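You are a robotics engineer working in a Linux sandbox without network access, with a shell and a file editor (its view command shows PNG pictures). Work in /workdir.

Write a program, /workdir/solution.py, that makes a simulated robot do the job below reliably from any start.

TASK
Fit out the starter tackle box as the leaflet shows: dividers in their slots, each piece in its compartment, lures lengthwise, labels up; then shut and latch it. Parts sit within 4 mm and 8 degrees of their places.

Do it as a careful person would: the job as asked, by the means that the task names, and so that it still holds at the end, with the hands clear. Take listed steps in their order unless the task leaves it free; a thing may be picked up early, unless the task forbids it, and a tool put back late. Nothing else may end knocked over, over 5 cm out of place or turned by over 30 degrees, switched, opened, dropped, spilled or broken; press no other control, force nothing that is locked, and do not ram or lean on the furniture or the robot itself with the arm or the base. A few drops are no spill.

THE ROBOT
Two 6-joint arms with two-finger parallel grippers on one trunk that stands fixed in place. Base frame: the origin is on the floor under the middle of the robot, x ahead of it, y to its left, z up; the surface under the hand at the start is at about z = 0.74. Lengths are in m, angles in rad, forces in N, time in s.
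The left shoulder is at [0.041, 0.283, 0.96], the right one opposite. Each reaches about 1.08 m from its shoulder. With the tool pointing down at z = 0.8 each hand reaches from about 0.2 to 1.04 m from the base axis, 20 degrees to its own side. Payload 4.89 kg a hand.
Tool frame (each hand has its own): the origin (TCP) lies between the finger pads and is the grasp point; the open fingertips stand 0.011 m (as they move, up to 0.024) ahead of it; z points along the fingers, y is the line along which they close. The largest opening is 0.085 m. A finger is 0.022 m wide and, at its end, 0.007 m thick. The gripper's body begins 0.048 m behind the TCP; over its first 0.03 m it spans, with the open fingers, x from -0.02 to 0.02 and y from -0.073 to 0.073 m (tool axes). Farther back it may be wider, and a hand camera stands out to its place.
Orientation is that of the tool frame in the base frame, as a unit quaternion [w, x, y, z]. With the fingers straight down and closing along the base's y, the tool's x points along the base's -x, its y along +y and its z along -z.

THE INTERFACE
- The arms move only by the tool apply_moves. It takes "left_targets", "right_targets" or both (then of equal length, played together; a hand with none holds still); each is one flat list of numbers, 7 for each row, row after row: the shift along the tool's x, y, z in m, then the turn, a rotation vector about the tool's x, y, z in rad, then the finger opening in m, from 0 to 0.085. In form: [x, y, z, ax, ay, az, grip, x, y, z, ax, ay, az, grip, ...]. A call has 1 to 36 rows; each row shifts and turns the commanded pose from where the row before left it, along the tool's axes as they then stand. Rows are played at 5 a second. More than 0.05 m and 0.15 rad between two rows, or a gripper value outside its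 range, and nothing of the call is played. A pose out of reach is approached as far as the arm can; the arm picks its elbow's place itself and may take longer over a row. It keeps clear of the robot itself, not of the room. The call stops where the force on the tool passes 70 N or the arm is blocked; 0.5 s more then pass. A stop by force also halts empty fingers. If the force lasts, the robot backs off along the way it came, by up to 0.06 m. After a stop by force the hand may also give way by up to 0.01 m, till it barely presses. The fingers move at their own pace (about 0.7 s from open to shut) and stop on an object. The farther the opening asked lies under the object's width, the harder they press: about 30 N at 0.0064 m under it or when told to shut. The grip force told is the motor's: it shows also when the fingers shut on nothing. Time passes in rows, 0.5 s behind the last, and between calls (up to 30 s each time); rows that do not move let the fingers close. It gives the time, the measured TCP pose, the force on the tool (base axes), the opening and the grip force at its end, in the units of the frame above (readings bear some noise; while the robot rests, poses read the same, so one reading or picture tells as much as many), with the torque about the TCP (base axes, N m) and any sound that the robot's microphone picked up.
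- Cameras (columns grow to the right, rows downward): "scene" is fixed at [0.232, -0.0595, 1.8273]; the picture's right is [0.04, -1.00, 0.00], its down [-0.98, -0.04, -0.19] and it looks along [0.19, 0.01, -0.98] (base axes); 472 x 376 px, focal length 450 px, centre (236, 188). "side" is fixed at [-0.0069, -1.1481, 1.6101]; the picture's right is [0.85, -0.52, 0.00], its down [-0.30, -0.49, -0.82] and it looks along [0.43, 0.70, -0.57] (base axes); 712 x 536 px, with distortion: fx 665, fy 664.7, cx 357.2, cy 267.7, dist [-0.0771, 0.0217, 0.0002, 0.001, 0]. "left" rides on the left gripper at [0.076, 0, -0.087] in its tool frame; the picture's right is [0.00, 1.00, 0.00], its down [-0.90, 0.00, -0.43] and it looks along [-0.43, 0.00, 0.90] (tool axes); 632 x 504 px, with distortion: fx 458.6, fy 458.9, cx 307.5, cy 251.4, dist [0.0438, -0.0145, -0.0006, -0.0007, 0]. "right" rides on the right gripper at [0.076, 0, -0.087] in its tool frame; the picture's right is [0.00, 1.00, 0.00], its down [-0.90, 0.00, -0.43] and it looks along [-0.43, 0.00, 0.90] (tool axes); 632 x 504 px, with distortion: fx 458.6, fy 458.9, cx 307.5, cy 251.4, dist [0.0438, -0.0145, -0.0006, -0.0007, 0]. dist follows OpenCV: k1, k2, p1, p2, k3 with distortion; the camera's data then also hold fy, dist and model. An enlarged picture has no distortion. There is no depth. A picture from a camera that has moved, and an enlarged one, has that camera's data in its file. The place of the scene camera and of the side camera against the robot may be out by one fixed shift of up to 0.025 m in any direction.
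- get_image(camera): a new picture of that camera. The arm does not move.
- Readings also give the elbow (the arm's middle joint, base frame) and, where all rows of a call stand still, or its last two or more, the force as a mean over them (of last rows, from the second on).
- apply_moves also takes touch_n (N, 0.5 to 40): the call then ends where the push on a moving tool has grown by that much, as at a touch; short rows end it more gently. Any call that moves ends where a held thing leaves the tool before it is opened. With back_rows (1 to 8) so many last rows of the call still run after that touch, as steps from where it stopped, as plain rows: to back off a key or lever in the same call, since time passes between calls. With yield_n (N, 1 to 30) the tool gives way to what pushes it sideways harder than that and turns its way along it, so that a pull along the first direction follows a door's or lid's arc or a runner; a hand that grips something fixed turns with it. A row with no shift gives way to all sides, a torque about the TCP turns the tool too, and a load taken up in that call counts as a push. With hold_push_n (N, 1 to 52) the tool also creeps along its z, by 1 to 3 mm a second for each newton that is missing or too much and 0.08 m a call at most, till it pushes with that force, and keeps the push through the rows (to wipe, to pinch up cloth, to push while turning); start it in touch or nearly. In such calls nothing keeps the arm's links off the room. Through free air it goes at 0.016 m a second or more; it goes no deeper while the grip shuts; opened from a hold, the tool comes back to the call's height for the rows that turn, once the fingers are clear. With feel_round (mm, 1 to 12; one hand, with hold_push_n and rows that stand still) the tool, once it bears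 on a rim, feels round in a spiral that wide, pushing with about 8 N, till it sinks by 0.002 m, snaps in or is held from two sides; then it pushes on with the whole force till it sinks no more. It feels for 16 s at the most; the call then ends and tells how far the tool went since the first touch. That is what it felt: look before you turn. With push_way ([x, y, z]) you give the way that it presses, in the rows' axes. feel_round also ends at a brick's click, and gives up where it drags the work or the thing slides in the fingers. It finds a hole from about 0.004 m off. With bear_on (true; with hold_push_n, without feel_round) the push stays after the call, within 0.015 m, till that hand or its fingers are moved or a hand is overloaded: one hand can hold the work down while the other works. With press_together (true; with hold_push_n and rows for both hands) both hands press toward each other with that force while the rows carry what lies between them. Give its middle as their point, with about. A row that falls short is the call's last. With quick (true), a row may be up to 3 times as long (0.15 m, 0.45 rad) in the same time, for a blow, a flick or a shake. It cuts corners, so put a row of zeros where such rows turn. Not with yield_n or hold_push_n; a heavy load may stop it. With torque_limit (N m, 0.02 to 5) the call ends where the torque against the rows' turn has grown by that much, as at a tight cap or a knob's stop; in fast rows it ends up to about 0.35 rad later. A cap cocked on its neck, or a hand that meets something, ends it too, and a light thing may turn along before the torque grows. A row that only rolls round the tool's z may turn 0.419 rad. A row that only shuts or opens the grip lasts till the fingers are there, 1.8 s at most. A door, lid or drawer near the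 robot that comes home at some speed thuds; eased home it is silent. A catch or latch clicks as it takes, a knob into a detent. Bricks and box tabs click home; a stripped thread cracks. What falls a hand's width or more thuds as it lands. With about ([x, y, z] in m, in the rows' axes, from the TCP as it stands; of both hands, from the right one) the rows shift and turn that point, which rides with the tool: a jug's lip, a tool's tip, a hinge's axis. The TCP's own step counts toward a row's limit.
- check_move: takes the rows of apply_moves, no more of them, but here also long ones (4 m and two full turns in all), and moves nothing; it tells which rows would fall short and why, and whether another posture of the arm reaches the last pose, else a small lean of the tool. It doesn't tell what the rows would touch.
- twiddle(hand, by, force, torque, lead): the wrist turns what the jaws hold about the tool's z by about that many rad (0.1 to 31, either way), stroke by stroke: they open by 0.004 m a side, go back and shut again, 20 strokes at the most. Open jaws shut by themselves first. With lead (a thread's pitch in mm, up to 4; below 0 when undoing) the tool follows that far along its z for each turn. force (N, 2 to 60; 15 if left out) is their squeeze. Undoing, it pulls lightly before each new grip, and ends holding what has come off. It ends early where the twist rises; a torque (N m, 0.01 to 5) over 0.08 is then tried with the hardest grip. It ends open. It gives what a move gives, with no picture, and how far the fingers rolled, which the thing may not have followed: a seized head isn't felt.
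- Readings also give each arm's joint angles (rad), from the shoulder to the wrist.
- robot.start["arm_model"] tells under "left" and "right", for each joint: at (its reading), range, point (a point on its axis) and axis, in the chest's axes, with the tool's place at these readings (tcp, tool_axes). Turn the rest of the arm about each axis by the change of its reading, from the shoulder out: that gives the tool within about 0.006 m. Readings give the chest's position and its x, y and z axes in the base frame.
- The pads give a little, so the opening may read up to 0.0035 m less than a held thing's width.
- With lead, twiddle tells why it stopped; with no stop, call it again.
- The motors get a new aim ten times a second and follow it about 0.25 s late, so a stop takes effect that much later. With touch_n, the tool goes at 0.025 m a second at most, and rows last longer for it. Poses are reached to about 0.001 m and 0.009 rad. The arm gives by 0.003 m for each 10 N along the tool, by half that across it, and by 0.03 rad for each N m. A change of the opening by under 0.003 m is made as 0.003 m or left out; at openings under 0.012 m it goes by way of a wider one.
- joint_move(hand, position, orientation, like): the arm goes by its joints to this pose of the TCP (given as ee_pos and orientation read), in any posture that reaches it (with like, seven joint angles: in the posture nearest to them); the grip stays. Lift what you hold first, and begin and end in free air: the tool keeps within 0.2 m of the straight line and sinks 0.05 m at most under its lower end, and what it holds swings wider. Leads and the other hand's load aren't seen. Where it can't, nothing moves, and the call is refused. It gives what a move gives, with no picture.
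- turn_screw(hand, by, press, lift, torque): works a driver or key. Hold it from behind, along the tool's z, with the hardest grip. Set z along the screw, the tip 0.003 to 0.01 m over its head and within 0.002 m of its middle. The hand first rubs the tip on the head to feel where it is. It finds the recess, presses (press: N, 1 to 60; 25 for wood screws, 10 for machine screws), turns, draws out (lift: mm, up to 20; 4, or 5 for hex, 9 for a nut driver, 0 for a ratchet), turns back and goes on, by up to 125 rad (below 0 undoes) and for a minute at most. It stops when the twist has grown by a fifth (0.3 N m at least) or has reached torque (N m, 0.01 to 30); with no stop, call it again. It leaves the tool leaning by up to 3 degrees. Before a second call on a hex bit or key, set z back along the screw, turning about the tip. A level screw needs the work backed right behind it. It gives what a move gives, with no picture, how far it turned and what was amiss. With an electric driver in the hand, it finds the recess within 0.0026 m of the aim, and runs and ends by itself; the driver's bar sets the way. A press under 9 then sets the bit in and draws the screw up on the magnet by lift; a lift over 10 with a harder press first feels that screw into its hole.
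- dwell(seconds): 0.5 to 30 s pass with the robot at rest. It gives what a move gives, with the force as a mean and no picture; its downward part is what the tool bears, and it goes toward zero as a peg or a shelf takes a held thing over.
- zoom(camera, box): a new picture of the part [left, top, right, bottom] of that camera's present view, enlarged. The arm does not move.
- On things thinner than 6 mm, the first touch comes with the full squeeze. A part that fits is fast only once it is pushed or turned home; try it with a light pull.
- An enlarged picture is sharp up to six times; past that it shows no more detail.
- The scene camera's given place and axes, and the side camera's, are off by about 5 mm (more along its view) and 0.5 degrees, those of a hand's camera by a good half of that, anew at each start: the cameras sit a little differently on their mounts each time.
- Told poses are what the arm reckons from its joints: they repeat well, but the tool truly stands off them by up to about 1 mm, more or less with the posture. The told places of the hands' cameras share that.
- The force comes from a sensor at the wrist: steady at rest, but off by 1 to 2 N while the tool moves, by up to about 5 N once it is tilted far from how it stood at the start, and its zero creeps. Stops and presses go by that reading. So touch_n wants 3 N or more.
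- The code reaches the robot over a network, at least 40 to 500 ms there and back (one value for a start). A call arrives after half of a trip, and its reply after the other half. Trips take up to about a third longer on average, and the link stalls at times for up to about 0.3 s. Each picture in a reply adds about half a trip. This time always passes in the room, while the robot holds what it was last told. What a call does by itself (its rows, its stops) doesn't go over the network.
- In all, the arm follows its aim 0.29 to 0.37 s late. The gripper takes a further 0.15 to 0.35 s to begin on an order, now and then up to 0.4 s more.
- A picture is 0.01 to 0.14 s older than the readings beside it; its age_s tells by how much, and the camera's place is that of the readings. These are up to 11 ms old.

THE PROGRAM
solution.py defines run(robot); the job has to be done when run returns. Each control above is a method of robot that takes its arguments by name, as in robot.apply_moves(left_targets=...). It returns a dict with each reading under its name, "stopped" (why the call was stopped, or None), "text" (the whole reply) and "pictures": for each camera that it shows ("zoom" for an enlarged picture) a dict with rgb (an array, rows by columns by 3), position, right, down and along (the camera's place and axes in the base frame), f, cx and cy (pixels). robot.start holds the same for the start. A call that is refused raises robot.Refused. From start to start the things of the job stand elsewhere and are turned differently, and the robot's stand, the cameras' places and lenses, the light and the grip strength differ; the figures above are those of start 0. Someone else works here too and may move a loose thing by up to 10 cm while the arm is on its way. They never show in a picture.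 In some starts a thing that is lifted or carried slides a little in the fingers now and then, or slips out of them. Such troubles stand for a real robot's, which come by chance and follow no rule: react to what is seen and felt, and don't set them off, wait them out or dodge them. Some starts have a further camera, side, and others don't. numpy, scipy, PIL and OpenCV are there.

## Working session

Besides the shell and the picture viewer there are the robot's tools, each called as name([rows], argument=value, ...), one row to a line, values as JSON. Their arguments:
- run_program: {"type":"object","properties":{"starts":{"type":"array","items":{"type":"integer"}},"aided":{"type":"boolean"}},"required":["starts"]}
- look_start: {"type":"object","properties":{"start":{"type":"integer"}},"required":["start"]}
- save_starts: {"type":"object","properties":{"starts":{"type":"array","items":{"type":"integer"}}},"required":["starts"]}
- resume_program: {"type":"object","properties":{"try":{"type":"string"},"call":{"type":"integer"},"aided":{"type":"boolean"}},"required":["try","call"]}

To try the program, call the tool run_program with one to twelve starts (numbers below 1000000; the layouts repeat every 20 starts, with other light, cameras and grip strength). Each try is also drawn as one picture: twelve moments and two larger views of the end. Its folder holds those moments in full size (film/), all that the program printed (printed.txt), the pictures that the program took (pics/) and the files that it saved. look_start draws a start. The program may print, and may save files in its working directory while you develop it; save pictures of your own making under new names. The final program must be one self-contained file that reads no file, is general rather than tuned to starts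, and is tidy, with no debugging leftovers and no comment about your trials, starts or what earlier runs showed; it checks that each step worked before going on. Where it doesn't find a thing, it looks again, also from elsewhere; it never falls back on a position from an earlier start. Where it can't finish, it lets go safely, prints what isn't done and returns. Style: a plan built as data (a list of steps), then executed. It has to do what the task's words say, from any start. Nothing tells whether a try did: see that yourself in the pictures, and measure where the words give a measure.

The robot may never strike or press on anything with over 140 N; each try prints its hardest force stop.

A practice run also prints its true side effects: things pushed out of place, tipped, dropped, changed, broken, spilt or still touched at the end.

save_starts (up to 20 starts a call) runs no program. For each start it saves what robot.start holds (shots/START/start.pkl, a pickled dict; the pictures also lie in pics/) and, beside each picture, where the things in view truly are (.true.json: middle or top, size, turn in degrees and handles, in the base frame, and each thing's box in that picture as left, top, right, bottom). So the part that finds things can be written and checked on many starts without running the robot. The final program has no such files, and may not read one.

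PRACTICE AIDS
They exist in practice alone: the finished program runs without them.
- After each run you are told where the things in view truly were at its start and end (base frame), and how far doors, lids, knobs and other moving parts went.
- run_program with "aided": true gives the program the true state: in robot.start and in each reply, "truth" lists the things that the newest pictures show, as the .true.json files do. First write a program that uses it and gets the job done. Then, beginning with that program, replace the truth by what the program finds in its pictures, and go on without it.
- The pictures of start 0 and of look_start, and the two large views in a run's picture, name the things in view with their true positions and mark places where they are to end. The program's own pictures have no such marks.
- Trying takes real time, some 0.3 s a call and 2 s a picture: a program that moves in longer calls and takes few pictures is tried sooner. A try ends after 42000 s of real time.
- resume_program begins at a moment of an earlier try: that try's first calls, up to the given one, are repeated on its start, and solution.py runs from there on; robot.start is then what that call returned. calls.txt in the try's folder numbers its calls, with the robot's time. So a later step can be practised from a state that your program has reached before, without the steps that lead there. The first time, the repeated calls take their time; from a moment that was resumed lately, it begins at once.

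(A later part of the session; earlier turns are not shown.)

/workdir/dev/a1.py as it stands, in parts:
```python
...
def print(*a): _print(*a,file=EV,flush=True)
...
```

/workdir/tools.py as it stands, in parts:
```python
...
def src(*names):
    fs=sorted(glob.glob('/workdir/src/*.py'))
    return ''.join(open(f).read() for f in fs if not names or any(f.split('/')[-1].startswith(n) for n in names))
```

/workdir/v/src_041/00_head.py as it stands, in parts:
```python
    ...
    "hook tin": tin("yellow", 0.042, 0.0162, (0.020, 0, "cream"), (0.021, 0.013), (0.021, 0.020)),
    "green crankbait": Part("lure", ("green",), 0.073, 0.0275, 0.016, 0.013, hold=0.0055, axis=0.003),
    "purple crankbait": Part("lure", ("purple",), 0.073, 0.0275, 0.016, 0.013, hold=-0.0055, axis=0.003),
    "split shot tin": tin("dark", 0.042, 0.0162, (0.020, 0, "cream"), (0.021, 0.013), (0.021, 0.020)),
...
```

run_program(starts=[300,301,302,303,304,305])

```text
start 300: the program ran to its end; ended at 929 s after 487 calls; force stops 0; side effects: none; picture: runs/041_start300/film.png
truly, at the start (base frame, m): starter tackle box middle [0.495, -0.094, 0.76], turned -110.0 degrees; divider middle [0.53, 0.255, 0.762], turned -90.0 degrees; divider middle [0.53, 0.221, 0.762], turned -90.0 degrees; divider middle [0.53, 0.187, 0.762], turned -90.0 degrees; divider middle [0.53, 0.153, 0.762], turned -90.0 degrees; divider middle [0.53, 0.119, 0.762], turned -90.0 degrees; divider middle [0.53, 0.085, 0.762], turned -90.0 degrees; leader spool middle [0.417, 0.203, 0.749], turned 67.0 degrees; popper middle [0.588, -0.504, 0.749], turned 14.0 degrees; split shot tin middle [0.385, 0.097, 0.75], turned -139.0 degrees; bead jar middle [0.615, 0.186, 0.754], turned -73.0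 degrees; bobber middle [0.615, -0.28, 0.756], turned -121.0 degrees; crankbait middle [0.452, -0.296, 0.748], turned 112.0 degrees; crankbait middle [0.313, -0.195, 0.748], turned -27.0 degrees; cannonball sinker middle [0.465, -0.431, 0.753], turned -106.0 degrees; hook tin middle [0.305, 0.007, 0.75], turned -106.0 degrees
truly, at the end (base frame, m): starter tackle box middle [0.498, -0.096, 0.76], turned -110.0 degrees; divider middle [0.575, -0.065, 0.761], turned -110.0 degrees; divider middle [0.536, -0.169, 0.761], turned -110.0 degrees; divider middle [0.517, -0.045, 0.761], turned -110.0 degrees; divider middle [0.492, -0.113, 0.761], turned -110.0 degrees; divider middle [0.447, -0.058, 0.761], turned -110.0 degrees; divider middle [0.422, -0.126, 0.761], turned -110.0 degrees; leader spool middle [0.584, -0.04, 0.753], turned 47.0 degrees; popper middle [0.555, -0.117, 0.753], turned -111.0 degrees; split shot tin middle [0.526, -0.194, 0.754], turned -162.0 degrees; bead jar middle [0.526, -0.018, 0.758], turned -64.0 degrees; bobber middle [0.504, -0.079, 0.76], turned -140.0 degrees; crankbait middle [0.475, -0.156, 0.752], turned -110.0 degrees; crankbait middle [0.464, -0.014, 0.752], turned -112.0 degrees; cannonball sinker middle [0.436, -0.092, 0.757], turned -128.0 degrees; hook tin middle [0.411, -0.152, 0.754], turned -96.0 degrees
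stow divider 4: the divider 4 has not come along
The box is fitted out, shut and latched.

start 301: the program ran to its end; ended at 1231 s after 620 calls; force stops 0; side effects: none; picture: runs/041_start301/film.png
truly, at the start (base frame, m): starter tackle box middle [0.661, -0.011, 0.76], turned 4.0 degrees; divider middle [0.554, 0.315, 0.762], turned -58.0 degrees; divider middle [0.572, 0.286, 0.762], turned -58.0 degrees; divider middle [0.59, 0.257, 0.762], turned -58.0 degrees; divider middle [0.608, 0.229, 0.762], turned -58.0 degrees; divider middle [0.626, 0.2, 0.762], turned -58.0 degrees; divider middle [0.644, 0.171, 0.762], turned -58.0 degrees; leader spool middle [0.5, 0.013, 0.749], turned 80.0 degrees; popper middle [0.391, -0.331, 0.749], turned 132.0 degrees; split shot tin middle [0.377, 0.075, 0.75], turned -130.0 degrees; bead jar middle [0.322, 0.194, 0.754], turned 3.0 degrees; bobber middle [0.624, -0.285, 0.756], turned 32.0 degrees; crankbait middle [0.394, -0.024, 0.748], turned 174.0 degrees; crankbait middle [0.492, -0.069, 0.748], turned -112.0 degrees; cannonball sinker middle [0.528, -0.387, 0.753], turned 5.0 degrees; hook tin middle [0.427, 0.2, 0.75], turned 143.0 degrees
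truly, at the end (base frame, m): starter tackle box middle [0.665, -0.009, 0.76], turned 4.0 degrees; divider middle [0.605, 0.048, 0.761], turned 4.0 degrees; divider middle [0.716, 0.055, 0.761], turned 4.0 degrees; divider middle [0.61, -0.013, 0.761], turned 4.0 degrees; divider middle [0.683, -0.008, 0.761], turned -176.0 degrees; divider middle [0.651, -0.071, 0.761], turned -176.0 degrees; divider middle [0.723, -0.066, 0.761], turned -176.0 degrees; leader spool middle [0.578, 0.047, 0.753], turned 148.0 degrees; popper middle [0.661, 0.052, 0.753], turned 3.0 degrees; split shot tin middle [0.745, 0.057, 0.754], turned 149.0 degrees; bead jar middle [0.582, -0.015, 0.758], turned 9.0 degrees; bobber middle [0.646, -0.012, 0.76], turned -117.0 degrees; crankbait middle [0.73, -0.005, 0.752], turned 4.0 degrees; crankbait middle [0.606, -0.074, 0.752], turned 3.0 degrees; cannonball sinker middle [0.687, -0.07, 0.757], turned -49.0 degrees; hook tin middle [0.751, -0.065, 0.754], turned 124.0 degrees
stow divider 3: the divider 3 does not stand in its slot
stow divider 3: the divider 3 has to be taken up anew
stow bead jar: the bead jar is no longer where it was
The box is fitted out, shut and latched.

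start 302: the program ran to its end; ended at 1043 s after 532 calls; force stops 0; side effects: none; picture: runs/041_start302/film.png
truly, at the start (base frame, m): starter tackle box middle [0.63, -0.043, 0.76], turned 149.0 degrees; divider middle [0.607, 0.323, 0.762], turned -67.0 degrees; divider middle [0.62, 0.292, 0.762], turned -67.0 degrees; divider middle [0.633, 0.26, 0.762], turned -67.0 degrees; divider middle [0.646, 0.229, 0.762], turned -67.0 degrees; divider middle [0.659, 0.198, 0.762], turned -67.0 degrees; divider middle [0.673, 0.166, 0.762], turned -67.0 degrees; leader spool middle [0.505, 0.289, 0.749], turned 148.0 degrees; popper middle [0.424, -0.368, 0.749], turned 89.0 degrees; split shot tin middle [0.476, 0.15, 0.75], turned 20.0 degrees; bead jar middle [0.439, -0.015, 0.754], turned 52.0 degrees; bobber middle [0.623, -0.246, 0.756], turned -64.0 degrees; crankbait middle [0.792, -0.301, 0.748], turned 79.0 degrees; crankbait middle [0.622, -0.455, 0.748], turned -119.0 degrees; cannonball sinker middle [0.502, -0.281, 0.753], turned -169.0 degrees; hook tin middle [0.858, 0.213, 0.75], turned 55.0 degrees
truly, at the end (base frame, m): starter tackle box middle [0.627, -0.051, 0.76], turned 149.0 degrees; divider middle [0.642, -0.131, 0.761], turned -31.0 degrees; divider middle [0.548, -0.074, 0.761], turned -32.0 degrees; divider middle [0.674, -0.08, 0.761], turned -31.0 degrees; divider middle [0.611, -0.042, 0.761], turned -32.0 degrees; divider middle [0.674, -0.008, 0.761], turned -31.0 degrees; divider middle [0.612, 0.03, 0.761], turned -32.0 degrees; leader spool middle [0.665, -0.146, 0.753], turned 24.0 degrees; popper middle [0.595, -0.103, 0.753], turned 147.0 degrees; split shot tin middle [0.526, -0.059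, 0.754], turned 78.0 degrees; bead jar middle [0.696, -0.093, 0.758], turned 47.0 degrees; bobber middle [0.643, -0.061, 0.76], turned -6.0 degrees; crankbait middle [0.573, -0.018, 0.752], turned 148.0 degrees; crankbait middle [0.713, -0.033, 0.752], turned 148.0 degrees; cannonball sinker middle [0.643, 0.01, 0.757], turned -82.0 degrees; hook tin middle [0.587, 0.044, 0.754], turned 57.0 degrees
stow popper: the popper is no longer where it was
stow bobber: the bobber is no longer where it was
The box is fitted out, shut and latched.

start 303: the program ran to its end; ended at 1006 s after 507 calls; force stops 0; side effects: none; picture: runs/041_start303/film.png
truly, at the start (base frame, m): starter tackle box middle [0.584, -0.101, 0.76], turned -139.0 degrees; divider middle [0.697, 0.253, 0.762], turned -89.0 degrees; divider middle [0.698, 0.219, 0.762], turned -89.0 degrees; divider middle [0.699, 0.185, 0.762], turned -89.0 degrees; divider middle [0.699, 0.151, 0.762], turned -89.0 degrees; divider middle [0.7, 0.117, 0.762], turned -89.0 degrees; divider middle [0.701, 0.083, 0.762], turned -89.0 degrees; leader spool middle [0.795, 0.178, 0.749], turned 86.0 degrees; popper middle [0.566, -0.284, 0.749], turned 173.0 degrees; split shot tin middle [0.694, 0.315, 0.75], turned 168.0 degrees; bead jar middle [0.53, 0.283, 0.754], turned -19.0 degrees; bobber middle [0.799, -0.016, 0.756], turned -32.0 degrees; crankbait middle [0.701, -0.535, 0.748], turned -73.0 degrees; crankbait middle [0.498, -0.391, 0.748], turned 54.0 degrees; cannonball sinker middle [0.431, -0.37, 0.753], turned -168.0 degrees; hook tin middle [0.511, 0.143, 0.75], turned -140.0 degrees
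truly, at the end (base frame, m): starter tackle box middle [0.58, -0.096, 0.76], turned -138.0 degrees; divider middle [0.662, -0.104, 0.761], turned -138.0 degrees; divider middle [0.58, -0.178, 0.761], turned -138.0 degrees; divider middle [0.62, -0.059, 0.761], turned -138.0 degrees; divider middle [0.566, -0.108, 0.761], turned -138.0 degrees; divider middle [0.552, -0.038, 0.761], turned -138.0 degrees; divider middle [0.498, -0.087, 0.761], turned -138.0 degrees; leader spool middle [0.682, -0.085, 0.753], turned 21.0 degrees; popper middle [0.619, -0.142, 0.753], turned -138.0 degrees; split shot tin middle [0.559, -0.197, 0.754], turned 30.0 degrees; bead jar middle [0.641, -0.041, 0.758], turned -4.0 degrees; bobber middle [0.593, -0.084, 0.76], turned -81.0 degrees; crankbait middle [0.532, -0.138, 0.752], turned -137.0 degrees; crankbait middle [0.587, -0.008, 0.752], turned -139.0 degrees; cannonball sinker middle [0.524, -0.061, 0.757], turned 144.0 degrees; hook tin middle [0.478, -0.107, 0.754], turned -128.0 degrees
stow leader spool: the left hand did not get there: stopped in row 9 (left hand): the held thing left the tool; the commanded pose is now the measured one
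stow leader spool: the leader spool has slipped out
The box is fitted out, shut and latched.

start 304: the program ran to its end; ended at 969 s after 488 calls; force stops 0; side effects: none; picture: runs/041_start304/film.png
truly, at the start (base frame, m): starter tackle box middle [0.493, -0.057, 0.76], turned -179.0 degrees; divider middle [0.48, 0.3, 0.762], turned -101.0 degrees; divider middle [0.473, 0.266, 0.762], turned -101.0 degrees; divider middle [0.467, 0.233, 0.762], turned -101.0 degrees; divider middle [0.46, 0.2, 0.762], turned -101.0 degrees; divider middle [0.454, 0.166, 0.762], turned -101.0 degrees; divider middle [0.447, 0.133, 0.762], turned -101.0 degrees; leader spool middle [0.381, 0.393, 0.749], turned -64.0 degrees; popper middle [0.549, -0.394, 0.749], turned -132.0 degrees; split shot tin middle [0.631, 0.412, 0.75], turned 7.0 degrees; bead jar middle [0.325, 0.234, 0.754], turned 35.0 degrees; bobber middle [0.332, -0.135, 0.756], turned 113.0 degrees; crankbait middle [0.354, -0.219, 0.748], turned -113.0 degrees; crankbait middle [0.303, 0.014, 0.748], turned -155.0 degrees; cannonball sinker middle [0.336, -0.339, 0.753], turned -179.0 degrees; hook tin middle [0.326, 0.146, 0.75], turned 17.0 degrees
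truly, at the end (base frame, m): starter tackle box middle [0.49, -0.064, 0.76], turned -178.0 degrees; divider middle [0.547, -0.123, 0.761], turned -178.0 degrees; divider middle [0.437, -0.127, 0.761], turned -178.0 degrees; divider middle [0.545, -0.062, 0.761], turned -178.0 degrees; divider middle [0.472, -0.065, 0.761], turned -178.0 degrees; divider middle [0.505, -0.003, 0.761], turned -178.0 degrees; divider middle [0.432, -0.005, 0.761], turned -178.0 degrees; leader spool middle [0.573, -0.122, 0.753], turned -151.0 degrees; popper middle [0.491, -0.126, 0.753], turned -178.0 degrees; split shot tin middle [0.409, -0.128, 0.754], turned -76.0 degrees; bead jar middle [0.572, -0.062, 0.758], turned 18.0 degrees; bobber middle [0.507, -0.064, 0.76], turned 53.0 degrees; crankbait middle [0.426, -0.068, 0.752], turned -178.0 degrees; crankbait middle [0.552, -0.002, 0.752], turned -179.0 degrees; cannonball sinker middle [0.469, -0.005, 0.757], turned -177.0 degrees; hook tin middle [0.405, -0.006, 0.754], turned 15.0 degrees
The box is fitted out, shut and latched.

start 305: the program ran to its end; ended at 1180 s after 515 calls; force stops 0; side effects: none; picture: runs/041_start305/film.png
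truly, at the start (base frame, m): starter tackle box middle [0.642, -0.098, 0.76], turned -12.0 degrees; divider middle [0.737, 0.279, 0.762], turned -103.0 degrees; divider middle [0.73, 0.246, 0.762], turned -103.0 degrees; divider middle [0.722, 0.212, 0.762], turned -103.0 degrees; divider middle [0.715, 0.179, 0.762], turned -103.0 degrees; divider middle [0.708, 0.146, 0.762], turned -103.0 degrees; divider middle [0.7, 0.113, 0.762], turned -103.0 degrees; leader spool middle [0.536, 0.136, 0.749], turned -53.0 degrees; popper middle [0.583, -0.492, 0.749], turned -174.0 degrees; split shot tin middle [0.44, -0.093, 0.75], turned -163.0 degrees; bead jar middle [0.583, 0.257, 0.754], turned -77.0 degrees; bobber middle [0.446, -0.206, 0.756], turned 24.0 degrees; crankbait middle [0.538, -0.307, 0.748], turned 57.0 degrees; crankbait middle [0.451, -0.308, 0.748], turned 76.0 degrees; cannonball sinker middle [0.81, -0.303, 0.753], turned 47.0 degrees; hook tin middle [0.429, 0.123, 0.75], turned -112.0 degrees
truly, at the end (base frame, m): starter tackle box middle [0.641, -0.099, 0.76], turned -12.0 degrees; divider middle [0.6, -0.027, 0.761], turned 168.0 degrees; divider middle [0.708, -0.05, 0.761], turned 168.0 degrees; divider middle [0.587, -0.088, 0.761], turned 168.0 degrees; divider middle [0.659, -0.102, 0.761], turned -12.0 degrees; divider middle [0.611, -0.155, 0.761], turned -12.0 degrees; divider middle [0.683, -0.169, 0.761], turned -12.0 degrees; leader spool middle [0.574, -0.022, 0.753], turned 3.0 degrees; popper middle [0.653, -0.039, 0.753], turned -12.0 degrees; split shot tin middle [0.735, -0.057, 0.754], turned -83.0 degrees; bead jar middle [0.56, -0.082, 0.758], turned -90.0 degrees; bobber middle [0.622, -0.095, 0.76], turned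 104.0 degrees; crankbait middle [0.704, -0.112, 0.752], turned -12.0 degrees; crankbait middle [0.565, -0.144, 0.752], turned -12.0 degrees; cannonball sinker middle [0.646, -0.16, 0.757], turned 124.0 degrees; hook tin middle [0.71, -0.175, 0.754], turned -119.0 degrees
stow divider 3: the divider 3 has not come along
The box is fitted out, shut and latched.
```

```bash
cd /workdir && cat > dev/judge.py <<'EOF'
# lines: start; then x y z yaw for box, 6 dividers, spool, popper, shot tin, jar, bobber, green, purple, sinker, hook tin (mm, deg)
import sys,numpy as np
g={}; exec(''.join(open('/workdir/src/'+f).read() for f in sorted(__import__('os').listdir('/workdir/src')) if f.endswith('.py')),g); P=g['PLACES']
N=['leader spool','popper','split shot tin','bead jar','bobber','green crankbait','purple crankbait','sinker','hook tin']; Z=[753,753,754,758,760,752,752,757,754]
for l in sys.stdin:
    if not l.strip(): continue
    v=[float(x) for x in l.replace(';',' ').split()]; s=int(v[0]); A=np.array(v[1:]).reshape(16,4)
    D=np.array([P['divider %d'%i][:2] for i in range(1,7)])*1e3
    def loc(a,p): c,sn=np.cos(a),np.sin(a); return (p-A[0,:2])@np.array([[c,-sn],[sn,c]])
    def de(a): L=loc(a,A[1:7,:2]); return np.linalg.norm(D[:,None]-L[None],axis=2).min(1)
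    a=min(np.radians(A[0,3]+np.linspace(-.5,.5,21)),key=lambda a:(de(a)**2).sum())
    E={n:np.linalg.norm(loc(a,A[7+i,:2])-np.array(P[n][:2])*1e3) for i,n in enumerate(N)}
    w=lambda x:abs((x+90)%180-90)
    print(s,'dividers max %.1f mm %d deg z %s |'%(de(a).max(),w(A[1:7,3]-A[0,3]).max(),set(A[1:7,2].astype(int).tolist())),'pieces',' '.join('%s %.1f'%(n[:6],e) for n,e in sorted(E.items(),key=lambda x:-x[1])[:3]),'| lures %d deg'%w(A[[8,12,13],3]-A[0,3]).max(),'dz %d'%abs(A[7:,2]-Z).max())
EOF
python3 dev/judge.py <<'EOF'
300 498 -96 760 -110;575 -65 761 -110;536 -169 761 -110;517 -45 761 -110;492 -113 761 -110;447 -58 761 -110;422 -126 761 -110;584 -40 753 47;555 -117 753 -111;526 -194 754 -162;526 -18 758 -64;504 -79 760 -140;475 -156 752 -110;464 -14 752 -112;436 -92 757 -128;411 -152 754 -96
301 665 -9 760 4;605 48 761 4;716 55 761 4;610 -13 761 4;683 -8 761 -176;651 -71 761 -176;723 -66 761 -176;578 47 753 148;661 52 753 3;745 57 754 149;582 -15 758 9;646 -12 760 -117;730 -5 752 4;606 -74 752 3;687 -70 757 -49;751 -65 754 124
302 627 -51 760 149;642 -131 761 -31;548 -74 761 -32;674 -80 761 -31;611 -42 761 -32;674 -8 761 -31;612 30 761 -32;665 -146 753 24;595 -103 753 147;526 -59 754 78;696 -93 758 47;643 -61 760 -6;573 -18 752 148;713 -33 752 148;643 10 757 -82;587 44 754 57
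303 580 -96 760 -138;662 -104 761 -138;580 -178 761 -138;620 -59 761 -138;566 -108 761 -138;552 -38 761 -138;498 -87 761 -138;682 -85 753 21;619 -142 753 -138;559 -197 754 30;641 -41 758 -4;593 -84 760 -81;532 -138 752 -137;587 -8 752 -139;524 -61 757 144;478 -107 754 -128
304 490 -64 760 -178;547 -123 761 -178;437 -127 761 -178;545 -62 761 -178;472 -65 761 -178;505 -3 761 -178;432 -5 761 -178;573 -122 753 -151;491 -126 753 -178;409 -128 754 -76;572 -62 758 18;507 -64 760 53;426 -68 752 -178;552 -2 752 -179;469 -5 757 -177;405 -6 754 15
305 641 -99 760 -12;600 -27 761 168;708 -50 761 168;587 -88 761 168;659 -102 761 -12;611 -155 761 -12;683 -169 761 -12;574 -22 753 3;653 -39 753 -12;735 -57 754 -83;560 -82 758 -90;622 -95 760 104;704 -112 752 -12;565 -144 752 -12;646 -160 757 124;710 -175 754 -119
EOF
ls runs/041_start300 runs/041_start300/film; ls runs/041_start300/pics | wc -l; cat runs/041_start300/printed.txt | cut -c1-200 | tail; df -h /workdir | tail -1
```

```text
300 dividers max 1.1 mm 0 deg z {761} | pieces sinker 1.5 hook t 1.2 purple 1.1 | lures 2 deg dz 0
301 dividers max 1.2 mm 0 deg z {761} | pieces bobber 1.9 split  1.8 sinker 1.4 | lures 1 deg dz 0
302 dividers max 0.7 mm 1 deg z {761} | pieces bead j 1.9 split  1.7 hook t 1.3 | lures 2 deg dz 0
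303 dividers max 0.8 mm 0 deg z {761} | pieces sinker 2.6 popper 2.1 green  1.3 | lures 1 deg dz 0
304 dividers max 1.0 mm 0 deg z {761} | pieces leader 2.0 popper 1.8 purple 1.5 | lures 1 deg dz 0
305 dividers max 1.2 mm 0 deg z {761} | pieces sinker 2.5 purple 1.9 leader 1.7 | lures 0 deg dz 0
runs/041_start300:
calls.txt
film
film.png
pics
printed.txt
solution.py

runs/041_start300/film:
00_0s.png
01_45s.png
02_89s.png
03_129s.png
04_166s.png
05_232s.png
06_291s.png
07_403s.png
08_497s.png
09_685s.png
10_804s.png
11_929s.png
240
stow divider 4: the divider 4 has not come along
The box is fitted out, shut and latched.
/dev/vda        252G  3.6G   78G   5% /
```

View /workdir/runs/041_start300/film.png

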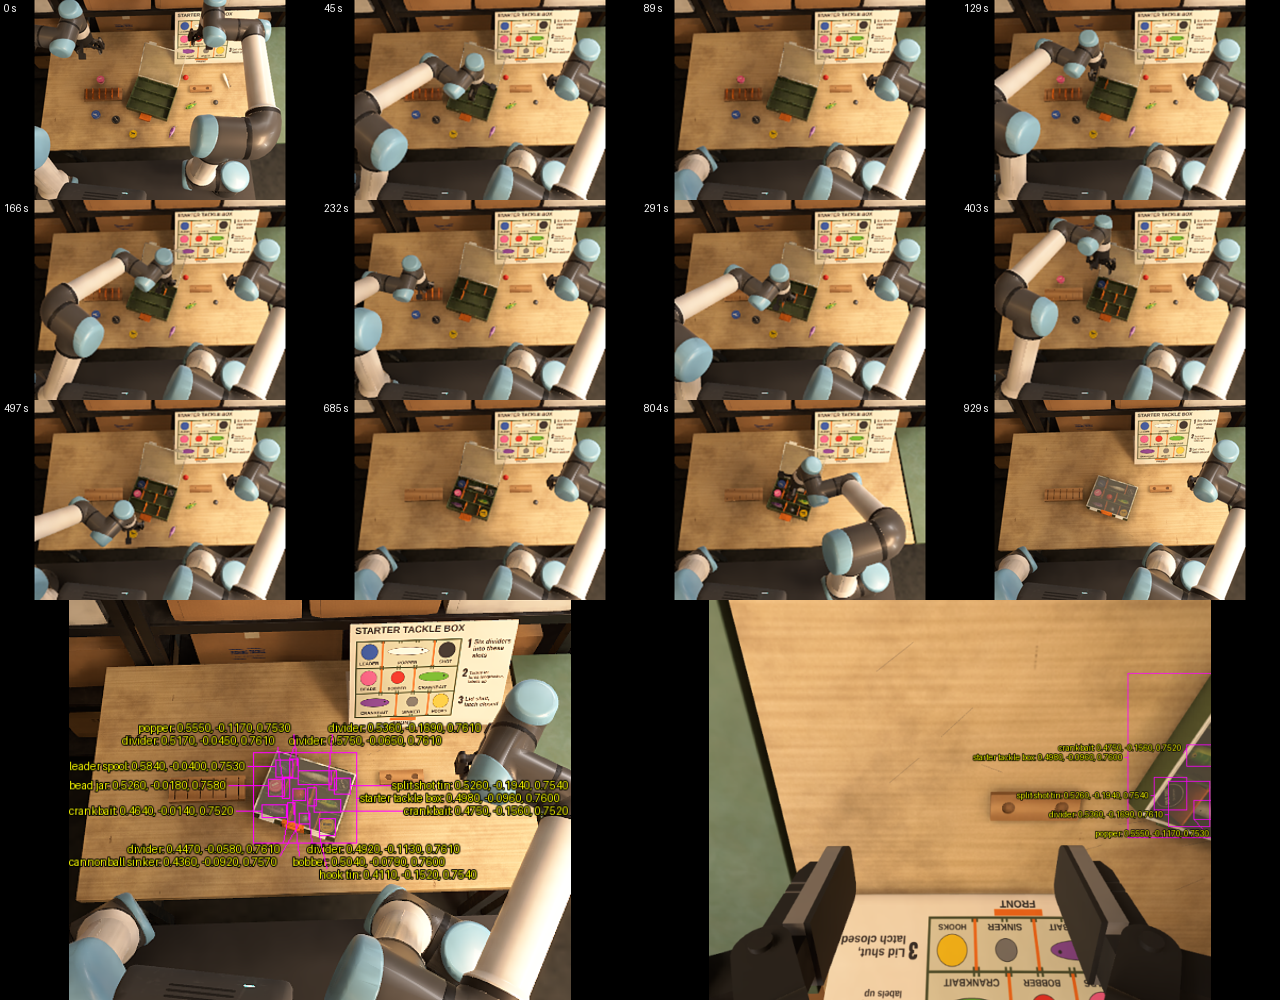

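```bash
cd /workdir && ls runs/041_start300/pics | tail -12; tail -22 runs/041_start300/calls.txt | cut -c1-200; cat src/42_lid.py
```

```text
509_right.json
509_right.png
511_right.json
511_right.png
515_right.json
515_right.png
520_right.json
520_right.png
522_right.json
522_right.png
537_left.json
537_left.png
466 878.5 s apply_moves
467 882.8 s apply_moves
468 884.5 s apply_moves
469 888.4 s apply_moves
470 888.6 s get_image
471 890.6 s apply_moves
472 890.9 s get_image
473 893.5 s apply_moves
474 896.1 s apply_moves
475 899.9 s apply_moves
476 903.4 s apply_moves
477 905.8 s apply_moves
478 909.7 s apply_moves
479 910.9 s apply_moves
480 912.8 s apply_moves
481 915.0 s apply_moves
482 916.3 s apply_moves
483 917.7 s apply_moves
484 920.6 s apply_moves
485 924.2 s apply_moves
486 924.5 s get_image
487 928.6 s apply_moves
# ---------------------------------------------------------------- the lid and its latch

class LidWork(Bench):
    """The lid is guided by a tab that lies loosely between the fingers."""

    def forks(self, hands, angle):
        """The ways of guiding the lid to an angle, best first."""
        blocks, found = self.blocks("lid", "box", "latch"), []
        for rank, (low, high) in enumerate(FORK_LEANS):
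            for hand, side, flip in product(hands, (-1, 1), (0, 1)):
                fork = Fork(hand, side, flip, low, high)
                poses, _ = fork_track(self.box, fork, np.linspace(LID_OPEN, angle, 9))
                poses = np.r_[[backed(poses[0], 0.05)], poses, [backed(poses[-1], 0.03)]]
                gap = self.arms.clearance(hand, poses, blocks, 0.03, PARK[other_hand(hand)]).min()
                if gap > 0.003:
                    found.append((min(gap, 0.02) * 50 - 0.4 * rank, fork))
        return [fork for _, fork in sorted(found, key=lambda entry: -entry[0])]

    def take_lid(self, angle, fork=None):
        """Takes the lid in a way that allows it to be guided to the angle."""
        fork = fork or next(iter(self.forks(HANDS, angle)), None)
        if fork is None:
            raise Trouble("no hand can guide the lid")
        self.look_at_box(fork.hand)
        (tool,), (opening,) = fork_track(self.box, fork, [max(self.lid, 0.02)])
        self.go(fork.hand, backed(tool, 0.045), grip=opening, rest=0)
        tool[5] = self.arms.aim[fork.hand][5]
        self.fork = fork
        if self.arms.line(fork.hand, tool, step=0.005, touch_n=4):
            self.leave_lid()
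            raise Trouble("the fingers met the lid")

    def swing_lid(self, angle):
        hand = self.fork.hand
        step = 0.07 if max(angle, self.lid) > 0.3 else 0.012
        angles = np.linspace(self.lid, angle, int(abs(angle - self.lid) / step) + 2)[1:]
        poses, openings = fork_track(self.box, self.fork, angles)
        poses[:, 5] = self.arms.aim[hand][5] + wrap(poses[:, 5] - self.arms.aim[hand][5])
        stopped = self.arms.play({hand: poses}, {hand: openings}, rest=1)
        self.lid = angles[np.linalg.norm((poses - self.arms.aim[hand])[:, :3], axis=1).argmin()]
        if stopped:
            raise Trouble("the lid did not swing freely")

    def hold_lid(self, angle, fork=None, lowest=None):
        """Brings the lid to an angle, and sees that it has come along."""
        self.take_lid(angle if lowest is None else lowest, fork)
        self.swing_lid(angle)
        if lid_rating(self.picture(self.fork.hand), self.box, angle) < 0.2:
            raise Trouble("the lid did not come along")

    def leave_lid(self):
        """Draws the fingers off the tab; the lid is then either shut or laid back."""
        hand, self.fork = self.fork.hand, None
        self.arms.line(hand, backed(self.arms.aim[hand], 0.045), step=0.012)
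        self.lid = LID_OPEN if self.lid > 0.3 else 0.0

    def lay_lid_back(self):
        if self.fork:
            hand = self.fork.hand
            self.park(other_hand(hand))
            self.swing_lid(LID_OPEN)
            self.leave_lid()
            self.park(hand)

    def shut_lid(self):
        if self.lid:
            self.hold_lid(1.0, lowest=0.0)
            self.swing_lid(0.2)
            self.swing_lid(0.01)
            self.leave_lid()
        self.look_at_box()

    def choose_latching(self):
        blocks, rated = self.blocks("box", "latch", "lid", "table"), []
        for hand, u, quarter, flip in product(HANDS, (0, -0.015, 0.015), range(4), (0, 1)):
            track, backing = flap_track(self.box, hand, u, quarter), backing_pose(self.box, other_hand(hand), flip)
            pushed = np.r_[track[::4], [moved(track[0], -0.006 * self.box.axes[:, 1])]]
            gap = min(self.arms.clearance(hand, pushed, blocks, 0, backing).min(),
                      self.arms.clearance(other_hand(hand), backing, blocks, 0.07, track[-1]).min())
            rated.append((min(gap, 0.025) - 0.4 * abs(u), gap, hand, track, backing))
        _, gap, hand, track, backing = max(rated, key=lambda entry: entry[0])
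        if gap < -0.005:
            raise Trouble("there is no room for both hands at the latch")
        return hand, track, backing

    def press_latch(self, hand, track):
        """Feels for the flap's end, rolls the flap up and pushes it till it clicks."""
        arms, inward = self.arms, self.box.axes[:, 1]
        self.go(hand, moved(track[0], -0.005 * inward + [0, 0, 0.06]), grip=0.0, rest=0)
        arms.line(hand, moved(track[0], -0.005 * inward), step=0.005, touch_n=4)
        if arms.line(hand, moved(track[0], 0.006 * inward), step=0.001, touch_n=3):
            track[:, :3] += ((arms.aim[hand] - track[0])[:3] @ inward) * inward
        track[:, :3] += 0.002 * inward
        arms.line(hand, *track[:14], step=0.004, rest=1)
        arms.line(hand, moved(arms.aim[hand], -0.006 * inward), moved(track[-1], -0.012 * inward))
        arms.line(hand, moved(track[-1], -0.002 * inward), step=0.003, rest=1)
        for _ in range(12):
            if "click" in arms.reading["text"] or np.linalg.norm(arms.force(hand)) > 55:
                break
            arms.line(hand, moved(arms.aim[hand], 0.002 * inward), rest=1)
        # The fingers cease to bear on the flap and come clear of it, or they would take the box along.
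        away = np.array([arms.aim[hand], moved(track[-1], -0.012 * inward)])
        away[:, 2] = arms.measured(hand)[2]
        arms.line(hand, *away, step=0.002, rest=1)
        arms.rise(hand, 0.05)

    def latch(self):
        """One hand stands behind the box while the other presses the latch."""
        if is_latched(self.look_at_box(), self.box):
            return
        hand, track, backing = self.choose_latching()
        backer, behind = other_hand(hand), moved(backing, 0.005 * self.box.axes[:, 1])
        self.park(hand)
        self.go(backer, moved(behind, [0, 0, 0.04]), grip=0.07, rest=0)
        try:
            self.arms.line(backer, behind, backing, step=0.005, touch_n=4)
            self.press_latch(hand, track)
        finally:
            self.arms.line(backer, behind, moved(behind, [0, 0, 0.06]))
        if not is_latched(self.look_at_box(hand), self.box):
            raise Trouble("the latch has not taken")
```

```bash
cd /workdir && cat > dev/endpics.py <<'EOF'
# montage: for each start, the last hand picture (latch check), cropped round the box
import sys,glob,cv2,numpy as np
T=[]
for d in sorted(glob.glob('/workdir/runs/%s_start*'%sys.argv[1])):
    f=sorted(glob.glob(d+'/pics/*.png'),key=lambda p:int(p.split('/')[-1].split('_')[0]))[-1]
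    im=cv2.imread(f); im=cv2.resize(im,(474,378),interpolation=cv2.INTER_AREA); cv2.putText(im,d[-3:],(6,24),0,.8,(0,255,255),2); T.append(im)
while len(T)%3: T.append(T[0]*0)
cv2.imwrite('/tmp/end.png',np.vstack([np.hstack(T[i:i+3]) for i in range(0,len(T),3)]))
EOF
python3 dev/endpics.py 041
```

```text
(no output)
```

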